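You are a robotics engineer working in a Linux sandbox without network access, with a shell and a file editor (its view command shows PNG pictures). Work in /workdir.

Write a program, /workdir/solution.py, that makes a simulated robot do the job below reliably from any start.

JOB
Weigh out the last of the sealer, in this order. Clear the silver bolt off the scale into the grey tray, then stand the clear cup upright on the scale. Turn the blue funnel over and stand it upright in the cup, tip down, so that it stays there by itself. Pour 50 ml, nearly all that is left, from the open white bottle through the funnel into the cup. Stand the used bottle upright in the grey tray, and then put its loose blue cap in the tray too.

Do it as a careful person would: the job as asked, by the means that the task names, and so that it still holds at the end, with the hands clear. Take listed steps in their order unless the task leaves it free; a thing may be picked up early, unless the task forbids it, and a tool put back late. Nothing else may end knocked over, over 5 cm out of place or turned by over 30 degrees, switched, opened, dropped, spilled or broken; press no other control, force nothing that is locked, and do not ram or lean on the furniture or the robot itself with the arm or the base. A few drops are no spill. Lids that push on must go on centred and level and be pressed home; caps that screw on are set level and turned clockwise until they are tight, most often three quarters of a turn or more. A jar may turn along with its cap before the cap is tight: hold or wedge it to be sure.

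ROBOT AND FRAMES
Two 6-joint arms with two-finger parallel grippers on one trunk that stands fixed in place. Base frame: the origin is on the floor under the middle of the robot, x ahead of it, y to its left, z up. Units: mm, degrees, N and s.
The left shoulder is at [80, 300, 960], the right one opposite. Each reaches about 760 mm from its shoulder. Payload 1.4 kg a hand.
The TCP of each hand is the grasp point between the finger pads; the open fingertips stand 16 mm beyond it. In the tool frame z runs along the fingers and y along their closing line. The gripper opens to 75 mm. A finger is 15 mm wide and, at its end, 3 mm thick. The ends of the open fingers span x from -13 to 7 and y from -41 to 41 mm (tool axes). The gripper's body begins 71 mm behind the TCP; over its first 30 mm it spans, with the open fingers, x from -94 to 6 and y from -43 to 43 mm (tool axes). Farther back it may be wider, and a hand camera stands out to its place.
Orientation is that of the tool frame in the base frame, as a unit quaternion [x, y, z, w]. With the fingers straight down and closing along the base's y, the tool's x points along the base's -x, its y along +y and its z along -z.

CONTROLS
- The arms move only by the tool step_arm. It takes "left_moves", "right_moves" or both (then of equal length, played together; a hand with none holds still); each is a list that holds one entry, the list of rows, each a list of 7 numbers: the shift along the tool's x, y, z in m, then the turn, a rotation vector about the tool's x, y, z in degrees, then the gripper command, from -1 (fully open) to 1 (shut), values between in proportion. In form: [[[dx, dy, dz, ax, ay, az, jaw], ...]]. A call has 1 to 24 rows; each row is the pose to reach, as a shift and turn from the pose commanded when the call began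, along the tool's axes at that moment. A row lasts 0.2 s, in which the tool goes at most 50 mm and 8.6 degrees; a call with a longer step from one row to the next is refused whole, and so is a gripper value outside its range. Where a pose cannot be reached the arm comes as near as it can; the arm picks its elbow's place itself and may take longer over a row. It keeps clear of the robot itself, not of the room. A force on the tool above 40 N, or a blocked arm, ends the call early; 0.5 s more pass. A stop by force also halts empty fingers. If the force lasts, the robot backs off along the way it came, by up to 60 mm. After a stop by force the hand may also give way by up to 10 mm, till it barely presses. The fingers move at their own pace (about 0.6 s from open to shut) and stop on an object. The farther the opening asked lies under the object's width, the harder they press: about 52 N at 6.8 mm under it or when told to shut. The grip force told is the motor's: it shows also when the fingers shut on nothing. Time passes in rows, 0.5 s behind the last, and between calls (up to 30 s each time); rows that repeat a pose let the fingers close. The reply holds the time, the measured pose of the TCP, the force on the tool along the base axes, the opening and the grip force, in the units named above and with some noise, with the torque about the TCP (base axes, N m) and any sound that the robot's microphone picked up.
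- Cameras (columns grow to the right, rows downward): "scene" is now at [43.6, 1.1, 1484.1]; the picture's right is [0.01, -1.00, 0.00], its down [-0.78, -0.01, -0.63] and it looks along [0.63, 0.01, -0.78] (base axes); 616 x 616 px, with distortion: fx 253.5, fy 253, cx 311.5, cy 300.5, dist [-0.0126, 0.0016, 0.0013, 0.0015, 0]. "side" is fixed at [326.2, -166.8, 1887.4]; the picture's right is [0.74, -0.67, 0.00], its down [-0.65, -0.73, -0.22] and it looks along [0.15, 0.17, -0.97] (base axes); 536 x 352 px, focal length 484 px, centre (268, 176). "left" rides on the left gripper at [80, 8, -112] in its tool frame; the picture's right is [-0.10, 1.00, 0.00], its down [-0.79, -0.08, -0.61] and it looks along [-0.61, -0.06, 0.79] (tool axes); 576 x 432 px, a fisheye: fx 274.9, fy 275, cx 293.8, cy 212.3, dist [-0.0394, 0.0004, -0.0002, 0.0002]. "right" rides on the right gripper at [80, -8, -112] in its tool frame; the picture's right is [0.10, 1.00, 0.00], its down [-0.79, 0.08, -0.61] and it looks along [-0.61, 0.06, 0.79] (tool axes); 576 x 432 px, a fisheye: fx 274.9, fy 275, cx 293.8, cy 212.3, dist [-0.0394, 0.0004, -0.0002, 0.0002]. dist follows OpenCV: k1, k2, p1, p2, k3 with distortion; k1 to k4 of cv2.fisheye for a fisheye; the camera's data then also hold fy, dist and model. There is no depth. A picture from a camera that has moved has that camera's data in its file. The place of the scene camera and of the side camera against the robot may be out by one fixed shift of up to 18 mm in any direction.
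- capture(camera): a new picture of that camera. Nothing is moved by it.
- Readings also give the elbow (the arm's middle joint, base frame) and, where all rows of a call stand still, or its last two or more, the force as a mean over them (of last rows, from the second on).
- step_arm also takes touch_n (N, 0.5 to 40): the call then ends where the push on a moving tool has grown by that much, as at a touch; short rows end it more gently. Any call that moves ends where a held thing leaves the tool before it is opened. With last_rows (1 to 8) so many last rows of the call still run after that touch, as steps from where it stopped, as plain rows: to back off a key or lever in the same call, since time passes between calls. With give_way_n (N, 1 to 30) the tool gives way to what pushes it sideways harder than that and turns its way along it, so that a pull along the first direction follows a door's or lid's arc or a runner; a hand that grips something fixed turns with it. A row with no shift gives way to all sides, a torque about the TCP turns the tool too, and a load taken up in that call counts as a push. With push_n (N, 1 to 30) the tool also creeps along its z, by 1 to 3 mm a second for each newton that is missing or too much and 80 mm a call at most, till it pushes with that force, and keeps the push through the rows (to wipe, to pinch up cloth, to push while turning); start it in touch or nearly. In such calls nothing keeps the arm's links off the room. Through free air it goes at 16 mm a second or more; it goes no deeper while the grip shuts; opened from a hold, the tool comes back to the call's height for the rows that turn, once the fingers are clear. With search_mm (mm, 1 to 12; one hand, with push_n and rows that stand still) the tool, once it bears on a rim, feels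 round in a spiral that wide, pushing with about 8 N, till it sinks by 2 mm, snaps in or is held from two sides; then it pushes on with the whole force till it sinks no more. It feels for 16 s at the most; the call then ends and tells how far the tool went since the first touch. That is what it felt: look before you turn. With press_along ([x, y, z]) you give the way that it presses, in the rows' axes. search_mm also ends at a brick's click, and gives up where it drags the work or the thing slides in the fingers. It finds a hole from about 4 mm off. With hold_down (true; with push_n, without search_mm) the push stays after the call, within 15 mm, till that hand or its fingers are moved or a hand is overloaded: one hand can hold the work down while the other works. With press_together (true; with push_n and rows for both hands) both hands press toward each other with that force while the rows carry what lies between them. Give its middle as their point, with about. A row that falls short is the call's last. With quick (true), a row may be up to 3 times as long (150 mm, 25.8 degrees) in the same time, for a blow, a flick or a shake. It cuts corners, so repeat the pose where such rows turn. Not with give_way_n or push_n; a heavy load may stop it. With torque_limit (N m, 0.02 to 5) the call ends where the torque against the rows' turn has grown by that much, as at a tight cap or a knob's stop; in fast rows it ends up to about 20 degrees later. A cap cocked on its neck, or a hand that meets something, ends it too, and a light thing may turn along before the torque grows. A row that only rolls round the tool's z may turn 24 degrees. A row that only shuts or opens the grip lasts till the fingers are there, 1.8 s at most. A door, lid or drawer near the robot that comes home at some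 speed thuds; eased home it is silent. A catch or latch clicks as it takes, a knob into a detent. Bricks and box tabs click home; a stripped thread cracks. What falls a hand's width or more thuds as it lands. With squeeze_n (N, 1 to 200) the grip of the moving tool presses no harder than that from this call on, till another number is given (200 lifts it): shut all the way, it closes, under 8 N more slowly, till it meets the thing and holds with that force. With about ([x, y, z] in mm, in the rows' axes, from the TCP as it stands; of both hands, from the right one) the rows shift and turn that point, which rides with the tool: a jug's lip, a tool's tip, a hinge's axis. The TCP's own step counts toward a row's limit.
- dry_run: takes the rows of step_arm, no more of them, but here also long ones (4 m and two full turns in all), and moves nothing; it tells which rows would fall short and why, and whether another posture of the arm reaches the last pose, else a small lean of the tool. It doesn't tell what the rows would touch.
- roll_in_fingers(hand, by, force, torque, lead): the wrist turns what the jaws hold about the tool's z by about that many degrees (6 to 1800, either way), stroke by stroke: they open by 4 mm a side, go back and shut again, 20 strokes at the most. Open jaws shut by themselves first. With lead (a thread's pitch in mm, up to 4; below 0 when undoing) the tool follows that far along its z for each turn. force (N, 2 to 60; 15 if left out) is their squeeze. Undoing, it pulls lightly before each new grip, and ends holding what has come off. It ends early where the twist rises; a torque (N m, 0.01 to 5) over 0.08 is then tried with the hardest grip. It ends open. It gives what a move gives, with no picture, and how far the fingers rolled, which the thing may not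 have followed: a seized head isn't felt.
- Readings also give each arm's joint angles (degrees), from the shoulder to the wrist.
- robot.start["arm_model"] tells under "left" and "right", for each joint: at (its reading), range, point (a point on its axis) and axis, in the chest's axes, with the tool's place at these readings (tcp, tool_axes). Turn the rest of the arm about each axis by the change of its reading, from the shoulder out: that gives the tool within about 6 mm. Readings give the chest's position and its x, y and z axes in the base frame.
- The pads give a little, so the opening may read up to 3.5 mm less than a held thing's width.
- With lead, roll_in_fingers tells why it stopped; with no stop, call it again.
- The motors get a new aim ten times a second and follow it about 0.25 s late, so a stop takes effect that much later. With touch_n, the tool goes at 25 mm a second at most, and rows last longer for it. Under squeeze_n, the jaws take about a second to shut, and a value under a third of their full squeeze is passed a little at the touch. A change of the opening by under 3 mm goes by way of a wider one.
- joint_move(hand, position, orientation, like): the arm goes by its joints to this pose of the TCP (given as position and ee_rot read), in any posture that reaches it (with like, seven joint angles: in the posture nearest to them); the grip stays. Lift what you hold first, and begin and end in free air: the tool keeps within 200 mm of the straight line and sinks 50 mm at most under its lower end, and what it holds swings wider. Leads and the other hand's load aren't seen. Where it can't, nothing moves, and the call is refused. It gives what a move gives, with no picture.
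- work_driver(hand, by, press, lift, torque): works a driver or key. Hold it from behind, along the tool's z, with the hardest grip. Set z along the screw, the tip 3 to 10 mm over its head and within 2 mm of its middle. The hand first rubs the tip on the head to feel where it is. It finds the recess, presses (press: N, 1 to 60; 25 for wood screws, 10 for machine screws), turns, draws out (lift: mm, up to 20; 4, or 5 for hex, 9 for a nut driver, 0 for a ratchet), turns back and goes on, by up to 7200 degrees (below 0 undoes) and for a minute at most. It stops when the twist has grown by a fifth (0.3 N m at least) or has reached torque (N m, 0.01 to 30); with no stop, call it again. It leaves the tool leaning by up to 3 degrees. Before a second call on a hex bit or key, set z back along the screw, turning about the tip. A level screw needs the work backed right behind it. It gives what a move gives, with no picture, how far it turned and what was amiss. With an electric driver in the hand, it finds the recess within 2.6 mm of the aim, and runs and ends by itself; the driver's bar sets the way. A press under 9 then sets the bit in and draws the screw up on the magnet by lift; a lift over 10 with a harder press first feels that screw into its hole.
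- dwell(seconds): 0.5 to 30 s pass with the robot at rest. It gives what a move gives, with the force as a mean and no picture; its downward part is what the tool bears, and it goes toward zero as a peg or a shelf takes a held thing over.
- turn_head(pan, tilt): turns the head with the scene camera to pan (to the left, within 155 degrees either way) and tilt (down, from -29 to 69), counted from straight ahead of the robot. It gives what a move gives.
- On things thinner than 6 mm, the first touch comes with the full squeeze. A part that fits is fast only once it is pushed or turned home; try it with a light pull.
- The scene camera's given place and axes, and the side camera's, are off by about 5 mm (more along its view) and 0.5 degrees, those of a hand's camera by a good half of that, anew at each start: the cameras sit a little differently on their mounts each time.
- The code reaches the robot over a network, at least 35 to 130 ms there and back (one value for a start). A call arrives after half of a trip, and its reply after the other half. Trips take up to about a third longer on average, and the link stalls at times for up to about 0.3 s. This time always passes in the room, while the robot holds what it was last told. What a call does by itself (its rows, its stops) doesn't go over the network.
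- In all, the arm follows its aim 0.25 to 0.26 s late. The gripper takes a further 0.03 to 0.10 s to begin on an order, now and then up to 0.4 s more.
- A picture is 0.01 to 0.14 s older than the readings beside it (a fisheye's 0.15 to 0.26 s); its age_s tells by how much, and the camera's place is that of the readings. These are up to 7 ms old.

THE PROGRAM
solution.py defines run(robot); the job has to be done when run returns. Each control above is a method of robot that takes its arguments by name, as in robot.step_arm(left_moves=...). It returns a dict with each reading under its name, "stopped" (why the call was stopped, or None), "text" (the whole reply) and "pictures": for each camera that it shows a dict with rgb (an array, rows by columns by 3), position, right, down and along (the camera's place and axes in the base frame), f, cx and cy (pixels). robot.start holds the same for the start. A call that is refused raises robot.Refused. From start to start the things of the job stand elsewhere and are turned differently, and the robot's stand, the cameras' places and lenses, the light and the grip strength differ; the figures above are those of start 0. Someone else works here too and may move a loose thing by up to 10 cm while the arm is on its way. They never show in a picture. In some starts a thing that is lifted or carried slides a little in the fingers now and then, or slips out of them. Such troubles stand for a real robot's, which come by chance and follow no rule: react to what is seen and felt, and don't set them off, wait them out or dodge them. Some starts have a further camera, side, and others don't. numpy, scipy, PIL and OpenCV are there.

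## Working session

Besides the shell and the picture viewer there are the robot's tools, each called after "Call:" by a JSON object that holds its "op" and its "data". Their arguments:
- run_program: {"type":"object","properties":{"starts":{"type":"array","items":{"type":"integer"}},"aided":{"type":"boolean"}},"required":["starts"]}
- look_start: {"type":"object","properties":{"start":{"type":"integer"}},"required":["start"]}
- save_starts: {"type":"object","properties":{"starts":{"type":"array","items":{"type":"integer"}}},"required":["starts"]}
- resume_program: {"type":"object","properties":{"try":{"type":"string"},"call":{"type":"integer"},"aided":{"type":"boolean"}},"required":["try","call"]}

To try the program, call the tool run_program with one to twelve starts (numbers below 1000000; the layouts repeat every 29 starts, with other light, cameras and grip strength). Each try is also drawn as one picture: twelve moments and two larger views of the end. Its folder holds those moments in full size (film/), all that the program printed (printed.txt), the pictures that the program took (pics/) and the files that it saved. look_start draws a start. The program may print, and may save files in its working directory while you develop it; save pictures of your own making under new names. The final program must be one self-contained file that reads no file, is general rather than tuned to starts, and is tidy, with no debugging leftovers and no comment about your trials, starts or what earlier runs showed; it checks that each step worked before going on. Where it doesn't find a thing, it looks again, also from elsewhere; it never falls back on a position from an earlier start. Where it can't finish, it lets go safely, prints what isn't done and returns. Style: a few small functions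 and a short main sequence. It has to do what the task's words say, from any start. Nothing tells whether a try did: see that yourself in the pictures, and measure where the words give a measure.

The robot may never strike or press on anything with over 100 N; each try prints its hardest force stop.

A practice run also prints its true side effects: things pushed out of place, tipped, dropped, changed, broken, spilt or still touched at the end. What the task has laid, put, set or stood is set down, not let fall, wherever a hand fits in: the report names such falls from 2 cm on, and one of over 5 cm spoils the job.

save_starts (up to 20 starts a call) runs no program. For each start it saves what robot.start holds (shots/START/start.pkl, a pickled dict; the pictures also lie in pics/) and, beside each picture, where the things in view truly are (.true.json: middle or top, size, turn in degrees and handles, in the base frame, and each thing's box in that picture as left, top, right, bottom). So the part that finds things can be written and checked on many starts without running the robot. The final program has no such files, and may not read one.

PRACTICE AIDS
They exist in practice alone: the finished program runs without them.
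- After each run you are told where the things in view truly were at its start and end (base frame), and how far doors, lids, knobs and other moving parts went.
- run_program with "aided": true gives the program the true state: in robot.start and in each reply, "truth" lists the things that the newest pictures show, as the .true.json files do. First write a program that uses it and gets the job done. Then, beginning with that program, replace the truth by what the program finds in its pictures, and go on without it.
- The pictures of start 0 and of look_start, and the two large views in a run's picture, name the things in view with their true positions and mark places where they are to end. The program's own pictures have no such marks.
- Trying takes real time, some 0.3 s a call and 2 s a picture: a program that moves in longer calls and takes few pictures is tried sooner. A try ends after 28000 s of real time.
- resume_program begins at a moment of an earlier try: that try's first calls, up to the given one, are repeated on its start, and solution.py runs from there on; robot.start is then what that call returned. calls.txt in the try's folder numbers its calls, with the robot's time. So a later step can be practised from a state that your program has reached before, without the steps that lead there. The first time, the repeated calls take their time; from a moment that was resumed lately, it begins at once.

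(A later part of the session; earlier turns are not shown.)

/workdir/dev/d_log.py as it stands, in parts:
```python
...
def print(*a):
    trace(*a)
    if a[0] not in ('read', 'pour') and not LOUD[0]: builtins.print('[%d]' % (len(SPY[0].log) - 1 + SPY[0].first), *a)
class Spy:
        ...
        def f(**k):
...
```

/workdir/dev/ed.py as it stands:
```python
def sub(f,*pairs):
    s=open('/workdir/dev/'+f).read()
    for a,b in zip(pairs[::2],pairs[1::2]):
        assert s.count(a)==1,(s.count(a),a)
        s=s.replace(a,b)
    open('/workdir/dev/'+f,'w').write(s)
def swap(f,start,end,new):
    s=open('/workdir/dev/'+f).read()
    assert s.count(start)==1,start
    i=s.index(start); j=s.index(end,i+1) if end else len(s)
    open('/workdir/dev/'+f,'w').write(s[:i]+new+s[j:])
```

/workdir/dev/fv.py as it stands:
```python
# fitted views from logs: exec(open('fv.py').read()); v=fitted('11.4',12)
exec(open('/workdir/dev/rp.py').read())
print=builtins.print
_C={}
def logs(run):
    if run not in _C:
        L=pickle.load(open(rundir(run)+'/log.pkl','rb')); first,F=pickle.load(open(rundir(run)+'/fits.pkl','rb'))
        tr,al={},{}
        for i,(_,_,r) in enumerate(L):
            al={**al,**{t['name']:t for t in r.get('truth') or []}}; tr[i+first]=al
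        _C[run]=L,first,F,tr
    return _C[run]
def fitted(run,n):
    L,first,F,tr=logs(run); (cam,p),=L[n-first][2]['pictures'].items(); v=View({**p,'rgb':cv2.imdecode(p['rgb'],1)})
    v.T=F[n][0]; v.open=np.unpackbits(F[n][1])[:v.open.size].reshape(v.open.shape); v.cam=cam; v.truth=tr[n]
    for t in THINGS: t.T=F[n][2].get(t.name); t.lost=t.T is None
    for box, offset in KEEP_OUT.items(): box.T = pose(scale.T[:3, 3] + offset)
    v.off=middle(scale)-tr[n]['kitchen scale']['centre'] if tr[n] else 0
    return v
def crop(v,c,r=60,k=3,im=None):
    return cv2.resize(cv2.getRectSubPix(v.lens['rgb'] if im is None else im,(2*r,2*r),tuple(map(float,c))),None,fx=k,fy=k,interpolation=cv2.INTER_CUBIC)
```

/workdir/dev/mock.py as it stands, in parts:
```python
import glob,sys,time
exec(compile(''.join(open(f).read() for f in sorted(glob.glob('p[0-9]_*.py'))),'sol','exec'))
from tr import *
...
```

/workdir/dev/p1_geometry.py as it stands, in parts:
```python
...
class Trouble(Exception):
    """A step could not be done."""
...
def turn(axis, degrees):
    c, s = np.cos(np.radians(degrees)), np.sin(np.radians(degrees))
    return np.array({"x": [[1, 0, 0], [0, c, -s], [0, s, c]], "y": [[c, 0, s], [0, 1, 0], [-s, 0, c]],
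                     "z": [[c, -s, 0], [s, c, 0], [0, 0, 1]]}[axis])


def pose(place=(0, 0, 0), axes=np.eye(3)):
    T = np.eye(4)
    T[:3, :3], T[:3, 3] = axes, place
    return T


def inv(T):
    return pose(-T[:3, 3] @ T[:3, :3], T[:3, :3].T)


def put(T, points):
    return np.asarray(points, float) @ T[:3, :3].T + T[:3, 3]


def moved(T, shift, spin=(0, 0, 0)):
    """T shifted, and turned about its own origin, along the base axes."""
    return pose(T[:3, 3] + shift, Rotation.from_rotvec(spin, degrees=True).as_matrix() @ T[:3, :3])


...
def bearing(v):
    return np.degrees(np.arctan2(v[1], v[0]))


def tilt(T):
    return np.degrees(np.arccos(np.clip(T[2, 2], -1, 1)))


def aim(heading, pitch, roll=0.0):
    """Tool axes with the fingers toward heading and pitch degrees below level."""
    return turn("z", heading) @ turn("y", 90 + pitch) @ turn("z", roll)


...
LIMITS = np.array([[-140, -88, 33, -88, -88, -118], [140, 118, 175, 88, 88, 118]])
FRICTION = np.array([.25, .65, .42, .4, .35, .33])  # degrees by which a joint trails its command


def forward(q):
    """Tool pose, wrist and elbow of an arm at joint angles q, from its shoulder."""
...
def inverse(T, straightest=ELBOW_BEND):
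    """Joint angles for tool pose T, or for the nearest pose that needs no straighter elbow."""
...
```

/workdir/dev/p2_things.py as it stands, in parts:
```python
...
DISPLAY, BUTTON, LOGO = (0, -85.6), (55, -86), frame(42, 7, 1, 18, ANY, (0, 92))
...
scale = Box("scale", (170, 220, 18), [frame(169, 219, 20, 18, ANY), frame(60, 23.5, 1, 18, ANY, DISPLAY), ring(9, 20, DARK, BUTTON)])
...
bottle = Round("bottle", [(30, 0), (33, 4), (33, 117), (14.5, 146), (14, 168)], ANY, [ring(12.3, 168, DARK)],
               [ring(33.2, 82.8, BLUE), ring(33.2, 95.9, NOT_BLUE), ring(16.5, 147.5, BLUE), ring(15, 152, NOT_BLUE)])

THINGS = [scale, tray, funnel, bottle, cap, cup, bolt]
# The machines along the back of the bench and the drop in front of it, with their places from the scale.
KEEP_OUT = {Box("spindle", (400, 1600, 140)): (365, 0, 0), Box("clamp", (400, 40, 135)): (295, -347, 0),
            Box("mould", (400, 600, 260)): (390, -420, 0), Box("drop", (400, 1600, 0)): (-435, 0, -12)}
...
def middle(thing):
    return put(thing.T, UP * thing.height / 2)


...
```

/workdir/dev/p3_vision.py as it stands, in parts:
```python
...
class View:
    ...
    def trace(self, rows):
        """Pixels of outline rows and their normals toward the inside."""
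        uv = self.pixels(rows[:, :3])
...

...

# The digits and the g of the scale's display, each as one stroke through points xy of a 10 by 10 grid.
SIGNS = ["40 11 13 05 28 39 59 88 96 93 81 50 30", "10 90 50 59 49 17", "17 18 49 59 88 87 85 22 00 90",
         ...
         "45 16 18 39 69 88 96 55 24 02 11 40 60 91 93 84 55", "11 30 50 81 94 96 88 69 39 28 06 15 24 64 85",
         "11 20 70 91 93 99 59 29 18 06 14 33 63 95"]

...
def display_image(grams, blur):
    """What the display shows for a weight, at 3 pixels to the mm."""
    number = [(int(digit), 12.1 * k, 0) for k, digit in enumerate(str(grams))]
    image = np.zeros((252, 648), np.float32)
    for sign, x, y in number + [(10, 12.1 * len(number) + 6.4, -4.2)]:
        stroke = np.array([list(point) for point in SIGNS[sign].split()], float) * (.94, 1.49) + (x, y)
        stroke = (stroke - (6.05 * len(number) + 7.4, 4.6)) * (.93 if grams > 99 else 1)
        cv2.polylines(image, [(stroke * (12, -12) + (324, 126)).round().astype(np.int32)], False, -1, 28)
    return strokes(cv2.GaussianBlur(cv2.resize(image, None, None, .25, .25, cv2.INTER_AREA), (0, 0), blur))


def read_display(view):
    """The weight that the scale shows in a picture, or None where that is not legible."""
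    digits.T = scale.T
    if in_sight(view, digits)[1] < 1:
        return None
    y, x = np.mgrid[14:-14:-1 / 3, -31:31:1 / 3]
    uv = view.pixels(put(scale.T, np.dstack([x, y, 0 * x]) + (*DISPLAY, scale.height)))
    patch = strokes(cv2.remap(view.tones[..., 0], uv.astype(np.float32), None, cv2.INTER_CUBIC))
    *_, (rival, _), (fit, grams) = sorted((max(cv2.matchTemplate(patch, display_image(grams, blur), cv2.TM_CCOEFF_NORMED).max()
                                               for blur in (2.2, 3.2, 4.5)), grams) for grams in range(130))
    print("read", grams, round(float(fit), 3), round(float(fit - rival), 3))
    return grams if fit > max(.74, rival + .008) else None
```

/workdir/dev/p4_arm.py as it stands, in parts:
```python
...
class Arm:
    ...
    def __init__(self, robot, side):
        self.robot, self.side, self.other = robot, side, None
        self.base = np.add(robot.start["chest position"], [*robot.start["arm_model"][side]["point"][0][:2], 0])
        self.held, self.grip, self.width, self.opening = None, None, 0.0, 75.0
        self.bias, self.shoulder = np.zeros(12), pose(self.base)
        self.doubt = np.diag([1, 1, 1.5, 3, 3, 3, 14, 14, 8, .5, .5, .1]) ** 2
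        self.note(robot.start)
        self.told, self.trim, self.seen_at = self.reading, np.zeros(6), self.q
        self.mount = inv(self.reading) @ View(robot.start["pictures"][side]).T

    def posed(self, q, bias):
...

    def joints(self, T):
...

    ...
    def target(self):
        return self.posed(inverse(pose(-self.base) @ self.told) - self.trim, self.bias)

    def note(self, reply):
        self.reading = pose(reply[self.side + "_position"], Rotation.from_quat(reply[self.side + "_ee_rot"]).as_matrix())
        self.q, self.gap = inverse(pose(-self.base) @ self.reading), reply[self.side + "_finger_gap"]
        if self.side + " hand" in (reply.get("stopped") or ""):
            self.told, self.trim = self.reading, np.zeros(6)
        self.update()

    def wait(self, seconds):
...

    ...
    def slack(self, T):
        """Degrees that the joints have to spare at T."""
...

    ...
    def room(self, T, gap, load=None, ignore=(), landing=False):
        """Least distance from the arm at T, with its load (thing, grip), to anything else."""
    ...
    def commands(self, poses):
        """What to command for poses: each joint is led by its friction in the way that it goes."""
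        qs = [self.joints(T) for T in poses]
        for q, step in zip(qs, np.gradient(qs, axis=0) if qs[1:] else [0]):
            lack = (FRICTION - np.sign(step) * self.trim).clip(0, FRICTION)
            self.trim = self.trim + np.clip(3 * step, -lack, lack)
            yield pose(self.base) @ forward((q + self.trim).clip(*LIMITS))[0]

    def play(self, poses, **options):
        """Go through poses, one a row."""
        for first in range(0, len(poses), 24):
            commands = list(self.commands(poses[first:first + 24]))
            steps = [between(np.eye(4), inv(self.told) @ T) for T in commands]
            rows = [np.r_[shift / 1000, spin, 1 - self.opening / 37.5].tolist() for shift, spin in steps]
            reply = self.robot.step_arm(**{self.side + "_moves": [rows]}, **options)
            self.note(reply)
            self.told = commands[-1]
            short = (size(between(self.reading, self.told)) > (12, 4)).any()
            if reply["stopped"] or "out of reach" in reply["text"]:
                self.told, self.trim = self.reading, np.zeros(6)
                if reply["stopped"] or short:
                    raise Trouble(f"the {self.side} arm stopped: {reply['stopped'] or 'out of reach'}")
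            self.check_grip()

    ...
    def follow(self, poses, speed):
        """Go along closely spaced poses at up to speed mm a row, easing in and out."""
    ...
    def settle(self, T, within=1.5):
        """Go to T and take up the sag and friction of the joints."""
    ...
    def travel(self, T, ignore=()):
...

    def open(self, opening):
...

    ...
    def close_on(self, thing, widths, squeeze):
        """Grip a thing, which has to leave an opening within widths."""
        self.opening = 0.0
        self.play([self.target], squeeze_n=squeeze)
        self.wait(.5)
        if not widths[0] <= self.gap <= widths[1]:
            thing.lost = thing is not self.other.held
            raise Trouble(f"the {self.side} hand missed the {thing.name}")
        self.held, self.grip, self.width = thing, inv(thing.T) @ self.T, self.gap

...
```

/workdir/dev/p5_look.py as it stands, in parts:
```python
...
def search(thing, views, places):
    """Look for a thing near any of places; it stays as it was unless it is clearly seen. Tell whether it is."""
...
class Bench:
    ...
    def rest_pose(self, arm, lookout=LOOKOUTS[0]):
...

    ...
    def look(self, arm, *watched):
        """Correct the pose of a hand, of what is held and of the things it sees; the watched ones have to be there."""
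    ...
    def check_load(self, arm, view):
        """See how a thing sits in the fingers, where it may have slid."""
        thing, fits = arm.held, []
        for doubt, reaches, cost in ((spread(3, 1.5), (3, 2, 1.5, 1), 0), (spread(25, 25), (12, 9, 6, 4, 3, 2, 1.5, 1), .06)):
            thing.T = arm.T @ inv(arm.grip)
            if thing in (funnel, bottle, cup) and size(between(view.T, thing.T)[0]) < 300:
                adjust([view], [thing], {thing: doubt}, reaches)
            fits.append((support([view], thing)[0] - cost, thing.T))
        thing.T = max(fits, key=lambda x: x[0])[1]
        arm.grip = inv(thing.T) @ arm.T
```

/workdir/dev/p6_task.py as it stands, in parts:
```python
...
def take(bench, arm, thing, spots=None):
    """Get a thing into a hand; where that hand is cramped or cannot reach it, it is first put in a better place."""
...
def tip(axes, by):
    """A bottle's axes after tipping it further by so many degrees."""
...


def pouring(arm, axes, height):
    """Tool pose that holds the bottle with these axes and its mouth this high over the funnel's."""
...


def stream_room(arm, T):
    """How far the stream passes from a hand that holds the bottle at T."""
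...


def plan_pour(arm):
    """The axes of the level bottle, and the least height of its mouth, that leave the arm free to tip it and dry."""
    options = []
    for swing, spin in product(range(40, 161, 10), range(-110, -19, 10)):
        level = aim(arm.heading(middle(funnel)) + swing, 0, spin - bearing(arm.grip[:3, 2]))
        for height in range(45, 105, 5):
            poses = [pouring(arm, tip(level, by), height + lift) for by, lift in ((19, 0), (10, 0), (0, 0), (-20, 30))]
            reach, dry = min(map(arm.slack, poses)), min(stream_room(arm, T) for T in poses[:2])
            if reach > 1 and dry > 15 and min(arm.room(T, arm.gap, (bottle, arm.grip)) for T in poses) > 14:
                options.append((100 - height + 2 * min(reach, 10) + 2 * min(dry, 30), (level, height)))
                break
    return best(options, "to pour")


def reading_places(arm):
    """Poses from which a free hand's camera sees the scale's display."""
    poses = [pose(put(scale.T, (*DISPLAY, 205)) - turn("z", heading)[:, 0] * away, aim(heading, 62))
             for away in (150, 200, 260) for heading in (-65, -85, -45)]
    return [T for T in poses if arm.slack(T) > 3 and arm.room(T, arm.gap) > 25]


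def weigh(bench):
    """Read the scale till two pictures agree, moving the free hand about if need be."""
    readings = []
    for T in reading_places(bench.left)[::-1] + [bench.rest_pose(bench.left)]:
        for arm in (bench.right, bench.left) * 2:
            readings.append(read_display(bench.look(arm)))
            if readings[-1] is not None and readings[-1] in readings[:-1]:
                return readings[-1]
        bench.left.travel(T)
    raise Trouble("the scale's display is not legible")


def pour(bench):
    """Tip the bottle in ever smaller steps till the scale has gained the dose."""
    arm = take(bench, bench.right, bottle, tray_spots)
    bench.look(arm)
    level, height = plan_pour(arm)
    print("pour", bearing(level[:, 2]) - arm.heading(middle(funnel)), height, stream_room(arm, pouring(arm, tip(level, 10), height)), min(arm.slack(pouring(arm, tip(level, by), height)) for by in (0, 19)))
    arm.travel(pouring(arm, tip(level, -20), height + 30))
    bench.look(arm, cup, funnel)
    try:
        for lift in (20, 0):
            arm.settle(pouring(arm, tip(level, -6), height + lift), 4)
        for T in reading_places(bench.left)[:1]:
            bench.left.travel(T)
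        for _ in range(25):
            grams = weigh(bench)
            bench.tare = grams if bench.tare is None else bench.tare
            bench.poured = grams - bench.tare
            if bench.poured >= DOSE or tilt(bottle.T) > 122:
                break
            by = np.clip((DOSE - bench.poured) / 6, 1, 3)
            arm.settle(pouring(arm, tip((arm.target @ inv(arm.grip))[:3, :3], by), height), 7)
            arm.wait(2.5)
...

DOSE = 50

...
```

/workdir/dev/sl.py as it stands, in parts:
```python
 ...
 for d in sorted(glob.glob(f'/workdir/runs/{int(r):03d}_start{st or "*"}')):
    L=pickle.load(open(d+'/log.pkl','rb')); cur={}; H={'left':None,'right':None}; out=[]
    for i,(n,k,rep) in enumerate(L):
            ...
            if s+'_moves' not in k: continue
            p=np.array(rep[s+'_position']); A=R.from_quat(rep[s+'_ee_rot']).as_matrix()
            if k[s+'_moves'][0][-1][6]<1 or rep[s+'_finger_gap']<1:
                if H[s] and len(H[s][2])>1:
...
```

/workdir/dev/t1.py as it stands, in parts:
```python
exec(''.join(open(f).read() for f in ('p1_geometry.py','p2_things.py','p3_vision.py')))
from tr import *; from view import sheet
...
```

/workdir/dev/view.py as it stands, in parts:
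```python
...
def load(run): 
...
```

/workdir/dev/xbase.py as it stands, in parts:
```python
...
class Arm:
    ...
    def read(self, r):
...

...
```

```bash
cd /workdir/dev; python3 - <<'EOF'
from ed import *
sub('p5_look.py','if thing in (funnel, bottle, cup) and','if thing in (funnel, bottle) and')
EOF
f(){ awk -F'[][]' -v a=$2 -v b=$3 '$2>=a && $2<=b' ../runs/$1/trace.txt | sed -E 's/ (sca|tra|cap|bol) [^;]*;?//g' | cut -c1-200; }; f 014_start10 153 170; echo; f 014_start24 143 160; echo; f 014_start3 380 398 | grep -v "look l"
```

```text
[153] look r err [-6.2 -1.9 -1.7] [ 2.1  1.4 -2.2] gap 63.1 fun 0.47/0.6 (1 -0 0) t180/180; bot 0.58/0.6 (-2 -2 -0) t2/1; cup 0.33/0.9 (0 2 0)
[153] pour 100.0 55 27.079776769054142 4.4265003522901765
[154]       true laminate sealer bottle [632. -14. 995.] tilt 67 yaw 58.0
[154] moved [-4.1 -0.3 -9.9] [-0.6  2.1  0. ]
[156] look r err [ 0.8 -4.6  2.5] [ 1.7  0.7 -3.1] gap 63.0 fun 0.77/0.2 (1 -0 0) t180/180; bot 0.59/0.6 (0 -1 -1) t66/67; cup 0.70/0.6 (0 2 0);
[157]       true laminate sealer bottle [630. -16. 997.] tilt 83 yaw 49.0
[157] moved [ -3.    0.5 -16.1] [-0.8  2.2  0.2]
[158]       true laminate sealer bottle [ 632.  -16. 1004.] tilt 84 yaw 48.0
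[159]       true laminate sealer bottle [ 634.  -14. 1017.] tilt 84 yaw 48.0
[160]       true laminate sealer bottle [ 631.  -18. 1013.] tilt 84 yaw 48.0
[160] settle (4,) 4 [-1.7 -0.8 -0.6] [-0.3  0.3 -0. ]
[161]       true mixing cup [567.  46. 853.] tilt 0 yaw -96.0
[161]       true funnel [563.  55. 885.] tilt 178 yaw 126.0
[161]       true laminate sealer bottle [629. -20. 982.] tilt 84 yaw 48.0
[161] moved [ -3.4  -3.  -11.9] [-1.3  1.6 -0.3]
[162]       true funnel [561.  60. 884.] tilt 177 yaw 126.0
[162]       true laminate sealer bottle [631. -16. 984.] tilt 84 yaw 49.0
[163]       true funnel [562.  58. 884.] tilt 179 yaw 126.0
[163]       true laminate sealer bottle [633. -14. 995.] tilt 84 yaw 49.0
[163] settle (4,) 3 [ 1.9 -0.3  1.9] [ 0.6 -0.5  0.2]
[164] moved [ 0.1 -0.9 -0.8] [-0.1  0.1 -0.2]
[166] look r err [-1.3 -2.5  2.8] [ 2.2  0.2 -2.7] gap 63.0 bot 0.64/0.6 (0 -4 -0) t84/84; cup 0.18/0.4 (1 -1 0);
[168] look l err [2.  4.  4.8] [-1.6 -3.   1.4] gap 74.9 fun 0.47/0.3 (1 -2 0) t180/180; cup 0.42/0.7 (0 -1 0)
[168] read 42 0.914 0.094
[170] look r err [-1.3 -2.6  2.6] [ 2.2  0.2 -2.7] gap 63.0 bot 0.63/0.6 (0 -3 -0) t84/84; cup 0.14/0.4 (0 -1 0);

[143]       true laminate sealer bottle [ 329. -160.  910.] tilt 1 yaw -93.0
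[143] moved [-2.3 -1.1 -4.3] [-0.3  0.9 -0.3]
[145] look r err [-5.8 -2.8  2.9] [-0.8 -1.7 -0.6] gap 63.2 fun 0.54/0.5 (1 -1 1) t179/180; bot 0.66/0.5 (-2 -3 1) t1/1; cup 0.12/1.0 (1 2 0)
[145] pour 80.0 45 50.18792536925385 16.575597097026098
[146]       true laminate sealer bottle [572. -17. 980.] tilt 70 yaw -115.0
[146] moved [-3.3  0.2 -7.8] [-0.4  1.6 -0.1]
[148] look r err [-5.6 -0.   5.9] [-0.5 -1.4  0.3] gap 63.2 fun 0.05/0.1 (1 -0 1) t179/180; bot 0.64/0.5 (-0 -0 3) t70/70; cup 0.76/0.5 (1 2 0)
[149]       true laminate sealer bottle [575. -26. 992.] tilt 83 yaw -137.0
[149] moved [-3.7 -0.5 -6.8] [0.1 1.5 0.2]
[150]       true laminate sealer bottle [577. -26. 995.] tilt 84 yaw -140.0
[151]       true laminate sealer bottle [576. -24. 994.] tilt 83 yaw -138.0
[152]       true laminate sealer bottle [579. -23. 998.] tilt 83 yaw -139.0
[152] settle (4,) 4 [1.4 0.4 0.1] [0.6 0.1 0. ]
[153]       true funnel [527.  67. 885.] tilt 179 yaw 131.0
[153]       true laminate sealer bottle [578. -23. 972.] tilt 83 yaw -139.0
[153] moved [ 0.2  1.3 -6.7] [0.3 0.5 0.1]
[154]       true laminate sealer bottle [575. -26. 974.] tilt 84 yaw -139.0
[155]       true laminate sealer bottle [578. -25. 977.] tilt 84 yaw -140.0
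[155] settle (4,) 3 [ 0.1 -1.1 -1.7] [-0.1  0.2  0. ]
[156] moved [ 1.3 -0.  -2.2] [0.2 0.1 0. ]
[158] look r err [-6.5 -0.3 10.4] [-0.9 -1.7  0.2] gap 63.2 bot 0.59/0.5 (-1 -2 8) t85/84; cup 0.49/0.2 (1 2 0)
[160] look l err [-1.6  0.8  3.1] [ 0.6 -3.3 -3.7] gap 75.0 fun 0.71/0.4 (1 -1 1) t179/180; cup 0.17/0.8 (1 2 0);
[160] read 42 0.915 0.095

[380] look r err [-11.4  -0.1   4.6] [-1.6 -1.   1.2] gap 63.6 bot 0.59/0.5 (-4 1 9) t106/105;
[382] read 89 0.764 0.015
[384] look r err [-11.4  -0.1   4.6] [-1.6 -1.   1.2] gap 63.6 bot 0.62/0.5 (-5 1 9) t107/105;
[386] read 89 0.768 0.023
[387]       true laminate sealer bottle [ 581.  -77. 1014.] tilt 106 yaw 177.0
[387] moved [ 2.5  2.1 -0.5] [ 0.2 -0.8  0.1]
[387] settle (7,) 1 [ 2.5  2.1 -0.5] [ 0.2 -0.8  0.1]
[388]       true funnel [529.  18. 884.] tilt 171 yaw 106.0
[390] look r err [-11.5   0.    4.7] [-1.6 -1.   1.1] gap 63.6 bot 0.61/0.5 (-5 1 10) t107/106;
[392] read 93 0.777 0.039
[394] look r err [-11.7   0.1   4.7] [-1.6 -1.1  1.1] gap 63.6 bot 0.60/0.5 (-5 1 10) t108/106;
[396] read 93 0.764 0.04
[397]       true laminate sealer bottle [571. -74. 979.] tilt 68 yaw -120.0
[397] moved [-1.5  0.2 -8.4] [-0.2  1.1 -0. ]
[397] poured 51
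[398] moved [-0.   0.4 -1.5] [-0.   0.7 -0.1]
```

```bash
cd /workdir/dev; cat > j5.py <<'EOF'
import glob,sys,pickle,re
exec(compile(''.join(open(f).read() for f in sorted(glob.glob('p[0-9]_*.py'))),'sol','exec'))
np.set_printoptions(precision=2,suppress=True,linewidth=200)
D=[]
for d in sorted(glob.glob('/workdir/runs/01[24]_start*')):
    L=pickle.load(open(d+'/log.pkl','rb')); st=L[0][2]
    for s in ('left','right'):
        base=np.add(st['chest position'],[*st['arm_model'][s]['point'][0][:2],0]); rd=lambda r:pose(r[s+'_position'],Rotation.from_quat(r[s+'_ee_rot']).as_matrix())
        Q=lambda T:inverse(pose(-base)@T)
        told=rd(st); q0=Q(told)
        for i,(n,k,r) in enumerate(L):
            if s+'_moves' in k:
                rows=np.array(k[s+'_moves'][0]); P=[told@moved(np.eye(4),x[:3]*1000,x[3:6]) for x in rows]; told=P[-1]; q=Q(rd(r))
                if len(rows)>=3 and not r['stopped']:
                    last=Q(P[-1])-Q(P[-3]); lever=np.array([(forward(q+e)[0][2,3]-forward(q)[0][2,3]) for e in np.eye(6)])
                    kind=2 if s=='right' and rows[-1,6]==1 and r[s+'_finger_gap']>60 else 1 if rows[-1,6]==1 else 0
                    D.append((d[-7:],kind,Q(told)-q,last,lever,q-q0,put(rd(r),(0,0,0))-told[:3,3]))
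                q0=q
            if r.get('stopped') and s+' hand' in r['stopped'] or s+'_moves' in k and 'out of reach' in r['text']: told=rd(r)
E,last,lever,dq=(np.array([x[j] for x in D]) for j in (2,3,4,5)); kind=np.array([x[1] for x in D])
for j in range(6):
    o=[]
    for kd in (0,1,2):
        for sg in (1,-1):
            m=(kind==kd)&(last[:,j]*sg>.5)&(dq[:,j]*sg>1.); o.append('%+.2f±%.2f(%d)'%(np.median(E[m,j]),1.48*np.median(abs(E[m,j]-np.median(E[m,j]))),m.sum()))
    m=(kind==2)&(abs(last[:,j])>.5)&(last[:,j]*dq[:,j]>.5); A=np.c_[np.sign(last[m,j]),lever[m,j]]; c=np.linalg.lstsq(A,E[m,j],rcond=None)[0]
    m1=(kind==1)&(abs(last[:,j])>.5)&(last[:,j]*dq[:,j]>.5); c1=np.linalg.lstsq(np.c_[np.sign(last[m1,j]),lever[m1,j]],E[m1,j],rcond=None)[0]
    print(j,*o,'fit',c.round(3).tolist(),np.std(E[m,j]-A@c).round(2),'lever',np.median(abs(lever[m,j])).round(1),c1.round(3).tolist())
EOF
OMP_NUM_THREADS=1 python3 j5.py
```

```text
0 +0.22±0.19(333) -0.27±0.20(307) +0.21±0.09(12) -0.20±0.11(44) +0.22±0.10(33) -0.25±0.07(20) fit [0.23, 0.0] 0.1 lever 0.0 [0.211, 0.0]
1 +0.54±0.24(552) -0.54±0.37(545) +0.65±0.29(165) -0.91±0.28(109) +0.41±0.32(86) -1.10±0.41(42) fit [0.746, 0.041] 0.37 lever 9.5 [0.802, 0.002]
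2 +0.36±0.32(552) -0.52±0.32(547) +0.26±0.39(177) -0.69±0.45(191) +0.06±0.34(112) -0.75±0.50(78) fit [0.413, 0.041] 0.55 lever 6.9 [0.52, 0.046]
3 +0.40±0.33(531) -0.43±0.36(558) +0.27±0.40(194) -0.45±0.43(227) -0.42±0.47(66) -1.23±0.66(183) fit [0.328, 0.269] 0.59 lever 3.1 [0.398, -0.03]
4 +0.43±0.24(276) -0.40±0.24(296) +0.36±0.33(52) -0.45±0.27(9) +1.11±0.23(150) -0.21±0.20(25) fit [0.523, 0.354] 0.2 lever 1.6 [0.309, 0.225]
5 +0.30±0.26(364) -0.36±0.23(284) +0.21±0.15(11) -0.39±0.18(40) +0.11±0.16(25) -0.62±0.23(213) fit [0.325, 0.45] 0.2 lever 0.6 [0.248, 0.019]
```

```bash
cd /workdir/dev; python3 - <<'EOF'
s=open('j5.py').read()
s=s.replace("    for s in ('left','right'):","    m_=re.search(r'\\[(\\d+)\\] poured',open(d+'/trace.txt').read()); done=int(m_[1]) if m_ else 9999; m_=re.search(r'\\[(\\d+)\\] read',open(d+'/trace.txt').read()); began=int(m_[1])+20 if m_ else 9999\n    for s in ('left','right'):")
s=s.replace("kind=2 if s=='right' and rows[-1,6]==1 and r[s+'_finger_gap']>60 else 1 if rows[-1,6]==1 else 0","kind=(2 if i<began else 1 if i>=done else 3) if s=='right' and rows[-1,6]==1 and r[s+'_finger_gap']>60 else 0")
open('/tmp/j6.py','w').write(s)
EOF
OMP_NUM_THREADS=1 python3 /tmp/j6.py 2>/dev/null
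```

```text
0 +0.22±0.18(345) -0.25±0.18(351) +nan±nan(0) -0.25±0.07(20) +0.22±0.10(33) +nan±nan(0) fit [0.206, 0.0] 0.1 lever 0.0 [0.271, 0.0]
1 +0.56±0.26(717) -0.61±0.41(654) +0.55±0.26(36) -1.28±0.18(17) +0.23±0.40(44) -0.84±0.22(24) fit [0.642, 0.038] 0.33 lever 9.4 [0.909, 0.046]
2 +0.34±0.34(729) -0.55±0.35(738) +0.21±0.24(55) -0.67±0.70(11) +0.03±0.33(39) -0.77±0.46(60) fit [0.484, 0.045] 0.58 lever 6.6 [0.38, 0.026]
3 +0.37±0.34(725) -0.44±0.38(785) -0.09±0.41(13) -0.93±0.42(70) -0.46±0.48(51) -1.56±0.47(53) fit [0.469, 0.362] 0.4 lever 2.7 [0.276, 0.141]
4 +0.42±0.27(328) -0.40±0.24(305) +nan±nan(0) -0.21±0.20(23) +1.13±0.21(78) -0.09±0.33(2) fit [0.409, 0.476] 0.17 lever 1.5 [0.309, 0.125]
5 +0.30±0.26(375) -0.36±0.22(324) +0.11±0.16(25) -0.15±0.00(1) +nan±nan(0) -0.67±0.18(97) fit [0.25, 0.671] 0.18 lever 0.6 [0.249, 0.264]
```

```bash
cd /workdir/dev; cat > /tmp/e4.py <<'EOF'
from ed import *
sub('p1_geometry.py','''# degrees by which a joint trails its command
''','''# degrees by which a joint trails its command
SOFTNESS = np.array([0, .5, .6, 4.4, 5, 7]) / 1000  # degrees that it gives for a gram, for each mm that a degree lifts it
''')
sub('p2_things.py','''THINGS = [scale, tray, funnel, bottle, cap, cup, bolt]
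''','''THINGS = [scale, tray, funnel, bottle, cap, cup, bolt]
GRAMS = {bolt: 42, cup: 12, funnel: 30, bottle: 82}
''')
sub('p4_arm.py',
'''        self.held, self.grip, self.width, self.opening = None, None, 0.0, 75.0
''','''        self.held, self.grip, self.width, self.grams, self.opening = None, None, 0.0, 0, 75.0
''',
'''        self.told, self.trim, self.seen_at = self.reading, np.zeros(6), self.q
''','''        self.rest_here()
        self.seen_at = self.q
''',
'''        return self.posed(inverse(pose(-self.base) @ self.told) - self.trim, self.bias)
''','''        return self.posed(self.goal, self.bias)

    def rest_here(self):
        self.told, self.goal, self.trim = self.reading, self.q, np.zeros(6)
''',
'''or ""):
            self.told, self.trim = self.reading, np.zeros(6)
''','''or ""):
            self.rest_here()
''',
'''reply["text"]:
                self.told, self.trim = self.reading, np.zeros(6)
''','''reply["text"]:
                self.rest_here()
''',
'''        """What to command for poses: each joint is led by its friction in the way that it goes."""
        qs = [self.joints(T) for T in poses]
''','''        """What to command for poses: each joint is led by its friction in the way that it goes, and by its sag."""
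        qs = [self.joints(T).clip(*LIMITS) for T in poses]
''',
'''            self.trim = self.trim + np.clip(3 * step, -lack, lack)
            yield pose(self.base) @ forward((q + self.trim).clip(*LIMITS))[0]
''','''            self.goal, self.trim = q, self.trim + np.clip(3 * step, -lack, lack)
            lift = np.array([forward(q + e)[0][2, 3] for e in np.eye(6)]) - forward(q)[0][2, 3]
            sag = SOFTNESS * lift * (self.grams if self.held else 0)
            yield pose(self.base) @ forward((q + self.trim + sag).clip(*LIMITS))[0]
''',
'''        self.held, self.grip, self.width = thing, inv(thing.T) @ self.T, self.gap''',
'''        self.held, self.grip, self.width, self.grams = thing, inv(thing.T) @ self.T, self.gap, GRAMS.get(thing, 0)''')
sub('p3_vision.py','# The digits and the g of the scale\'s display,','# The digits, the g and the minus of the scale\'s display,',
'06 14 33 63 95"]','06 14 33 63 95", "53 93"]',
'''    number = [(int(digit), 12.1 * k, 0) for k, digit in enumerate(str(grams))]
''','''    number = [("0123456789g-".index(sign), 12.1 * k, 0) for k, sign in enumerate(str(grams))]
''',
'(6.05 * len(number) + 7.4, 4.6)','(6.05 * len(number) + 7.4 + 2.4 * (grams < 0), 4.6)',
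'for grams in range(130))','for grams in range(-30, 130))')
swap('p6_task.py','def reading_places(','DOSE = 50','''def reading_places(arm):
    """Poses from which a free hand's camera sees the scale's display."""
    poses = [pose(put(scale.T, (*DISPLAY, 205)) - turn("z", heading)[:, 0] * away, aim(heading, 62))
             for away in (150, 190, 230) for heading in (-65, -85, -45)]
    return [T for T in poses if arm.slack(T) > 3 and arm.room(T, arm.gap) > 25]


def read_scale(bench):
    """What the scale shows; where that is not legible, the free hand looks from other places."""
    for T in reading_places(bench.left) + [bench.rest_pose(bench.left)]:
        for arm in bench.arms:
            grams = read_display(bench.look(arm))
            if grams is not None:
                return grams
        bench.left.travel(T)
    raise Trouble("the scale's display is not legible")


def weigh(bench, enough=np.inf):
    """Watch the scale till it stands still, or shows enough."""
    readings = [read_scale(bench)]
    while readings[-1] < enough and readings[-3:].count(readings[-1]) < 3 and len(readings) < 15:
        bench.left.wait(.6)
        readings.append(read_scale(bench))
    return readings[-1]


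def pour(bench):
    """Tip the bottle in ever smaller steps till the scale has gained the dose."""
    arm = take(bench, bench.right, bottle, tray_spots)
    bench.look(arm)
    level, height = plan_pour(arm)
    print("pour", bearing(level[:, 2]) - arm.heading(middle(funnel)), height, stream_room(arm, pouring(arm, tip(level, 10), height)), min(arm.slack(pouring(arm, tip(level, by), height)) for by in (0, 19)))
    arm.travel(pouring(arm, tip(level, -20), height + 30))
    bench.look(arm, cup, funnel)
    try:
        for lift in (20, 0):
            arm.settle(pouring(arm, tip(level, -3), height + lift), 5)
        for T in reading_places(bench.left)[:1]:
            bench.left.travel(T)
        grams = weigh(bench)
        bench.tare = grams if bench.tare is None else bench.tare
        for _ in range(25):
            missing = bench.tare + DOSE - grams
            if missing <= 1 or tilt(bottle.T) > 122:
                break
            arm.grams = GRAMS[bottle] - DOSE + missing
            bench.look(arm)
            arm.settle(pouring(arm, tip((arm.target @ inv(arm.grip))[:3, :3], np.clip(missing / 6, 1, 3)), height), 7)
            grams = max(grams, weigh(bench, bench.tare + DOSE))
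    finally:
        arm.follow([arm.target, pouring(arm, tip(level, -2), height + 15), pouring(arm, tip(level, -20), height + 30)], 15)
    bench.poured = weigh(bench) - bench.tare
    print("poured", bench.poured)


''')
sub('p6_task.py','for T in poses) > 14:','for T in poses) > 19:')
EOF
PYTHONPATH=. python3 /tmp/e4.py; grep -m2 "read" ../runs/014_start*/trace.txt | awk '{printf "%s %s %s; ", $3,$4,$5}'; ls r*.py; head -c 1500 r8.py
```

```text
42 0.914 0.094; 42 0.906 0.096; 0 0.875 0.06; 0 0.872 0.059; 42 0.892 0.098; 42 0.889 0.086; 42 0.897 0.1; 42 0.854 0.084; 42 0.861 0.09; 42 0.9 0.09; 42 0.877 0.108; 42 0.856 0.086; 42 0.915 0.11; 42 0.843 0.1; 42 0.915 0.095; 42 0.904 0.094; 42 0.868 0.094; 42 0.862 0.086; 42 0.815 0.083; 42 0.855 0.086; 42 0.873 0.095; 42 0.89 0.096; 42 0.865 0.103; 42 0.893 0.081; r1.py
r2.py
r3.py
r4.py
r5.py
r6.py
r7.py
r8.py
rp.py
exec(open('rp.py').read()); print=builtins.print
V6=pickle.load(open('views6.pkl','rb')); V7=pickle.load(open('views7.pkl','rb')); ims=[]
BX=[((95,300),(-365,-330),(95,135)),((200,400),(-720,-120),(0,260)),((165,400),(-100,250),(0,140))]
for d in (V6[11],V6[46],V7[144],V6[114]):
    v=View(d[0]); v.T=d[1]; im=cv2.resize(d[0]['rgb'],None,fx=1.5,fy=1.5,interpolation=cv2.INTER_CUBIC)
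    for b in BX:
        C=np.array(list(product(*b)))+d[3][:3,3]
        for i in range(8):
            for k in (1,2,4):
                if not i&k:
                    for u in v.pixels(np.linspace(C[i],C[i|k],int(size(C[i]-C[i|k])/10)+1)): cv2.circle(im,tuple((u*1.5).astype(int)),1,(255,0,255),-1)
    ims.append(im[::-1,::-1])
sheet(ims,2)
```

```bash
cd /workdir/dev; cat > rb.py <<'EOF'
# re-read all display pictures of runs
exec(open('fv.py').read())
R=[]; print=lambda *a:R.append(a[1:])
for n in (172,): read_display(fitted('14.12',n)); builtins.print(R[-1])
for d in sorted(glob.glob(f'/workdir/runs/{int(sys.argv[1]):03d}_start*')):
    run=sys.argv[1]+'.'+d.split('start')[1]; o=[]
    for n,g,f,m in re.findall(r'\[(\d+)\] read (\S+) (\S+) (\S+)',open(d+'/trace.txt').read()):
        v=fitted(run,int(n)); r=read_display(v); s=('R' if v.cam=='right' else '')+(str(r) if r is not None else '(%d %.2f %.3f)'%R[-1])
        if not o or s not in o[-2:]: o.append(s)
    builtins.print(run,*o); _C.clear()
EOF
OMP_NUM_THREADS=1 timeout 550 python3 rb.py 14
```

```text
(-30, 0.872, 0.044)
14.10 42 48 69 72 73 74 75 (83 0.74 0.022) 84 (86 0.70 0.002) (85 0.69 0.006) 85 (25 0.74 0.010) 86 87 90 91 92
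14.12 R0 0 R4 5 R5 26 28 (10 0.70 0.001) 11 (22 0.76 0.005) 22 32 42 45 47 49 52
14.14 R42 42 R51 52 R54 55 R56 (97 0.69 0.015) R57 (54 0.62 0.009) R59 (59 0.71 0.008) R73 (25 0.69 0.019) R75 (25 0.69 0.008) R76 (76 0.65 0.015) R81 (81 0.67 0.009) R88 (83 0.63 0.002) R89 (89 0.62 0.003) R90 (10 0.61 0.013) R93 (23 0.61 0.004) (13 0.60 0.008) (91 0.64 0.022) (91 0.59 0.002) (95 0.70 0.030) (95 0.69 0.035) 95
14.17 R42 42 R46 47 R47 R67 71 R71 R79 79 R87 87 90 93
14.18 R42 42 R53 56 R56 75 85 86 87 (87 0.73 0.023) (90 0.72 0.015) (90 0.69 0.013) (90 0.70 0.029) (90 0.69 0.025) 91 (93 0.74 0.026) (93 0.73 0.026) (93 0.69 0.027) (93 0.68 0.038) (92 0.73 0.007) (93 0.72 0.003) 93
14.2 R42 42 R47 48 R49 50 R51 52 R53 54 R55 55 R69 72 R73 75 R76 77 R77 82 87 (88 0.73 0.006) (88 0.74 0.005) (88 0.67 0.003) (83 0.68 0.004) (89 0.70 0.009) (89 0.70 0.011) 89 (89 0.76 0.003) 90 92
14.20 R42 42 50 52 (55 0.67 0.010) (56 0.68 0.004) 55 (55 0.72 0.036) (56 0.68 0.023) (56 0.68 0.034) 56 72 74 (75 0.73 0.019) (75 0.74 0.007) (76 0.65 0.004) (76 0.63 0.008) 77 (81 0.70 0.025) (81 0.70 0.022) (81 0.71 0.017) (81 0.70 0.009) (33 0.63 0.013) (33 0.66 0.021) (84 0.68 0.030) (84 0.69 0.022) 84 (86 0.79 0.008) (66 0.78 0.001) (37 0.70 0.000) (87 0.72 0.010) (83 0.65 0.013) (63 0.65 0.002) (83 0.68 0.010) (83 0.66 0.011) 88 (88 0.75 0.005) 89 90 91 93
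14.24 42 48 50 (52 0.78 0.004) (53 0.72 0.022) 54 69 72 73 82 89 90 93
14.26 42 R42 48 50 72 (73 0.74 0.004) 74 (83 0.69 0.010) 83 85 (90 0.72 0.007) (90 0.70 0.022) (90 0.69 0.023) (91 0.73 0.049) 92
14.3 42 47 48 (48 0.69 0.004) (43 0.69 0.018) (43 0.66 0.007) (43 0.62 0.005) (43 0.72 0.015) (43 0.71 0.024) 50 67 70 (72 0.73 0.040) (72 0.73 0.042) (22 0.70 0.021) (-21 0.67 0.006) (73 0.68 0.013) (73 0.71 0.030) 74 80 (80 0.78 0.006) (80 0.69 0.006) (80 0.71 0.012) (22 0.64 0.005) (22 0.66 0.005) (22 0.73 0.033) (22 0.73 0.039) 82 (88 0.77 0.008) (68 0.78 0.001) (88 0.67 0.028) (88 0.68 0.027) (88 0.65 0.004) (22 0.64 0.001) (80 0.70 0.001) (83 0.68 0.019) 89 93
14.4 R42 42 R55 56 R56 76 84 89 91 92
14.60 R42 42 R51 52 R53 55 R56 (57 0.61 0.015) R58 (50 0.57 0.009) R60 (61 0.70 0.037) R61 (61 0.69 0.031) R71 (72 0.70 0.064) R73 (74 0.71 0.064) R75 (75 0.60 0.004) R76 (76 0.63 0.017) R77 (77 0.72 0.047) R81 (22 0.73 0.021) R82 (22 0.71 0.001) (60 0.54 0.008) (80 0.53 0.001) (85 0.55 0.002) (85 0.54 0.002) (86 0.65 0.016) (66 0.65 0.001) (87 0.69 0.013) (88 0.68 0.005) 89 90 91 (94 0.79 0.007) 94 (95 0.48 0.001) (99 0.53 0.001) (95 0.70 0.036) (95 0.70 0.039) (95 0.65 0.035) (95 0.63 0.034) 95
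```

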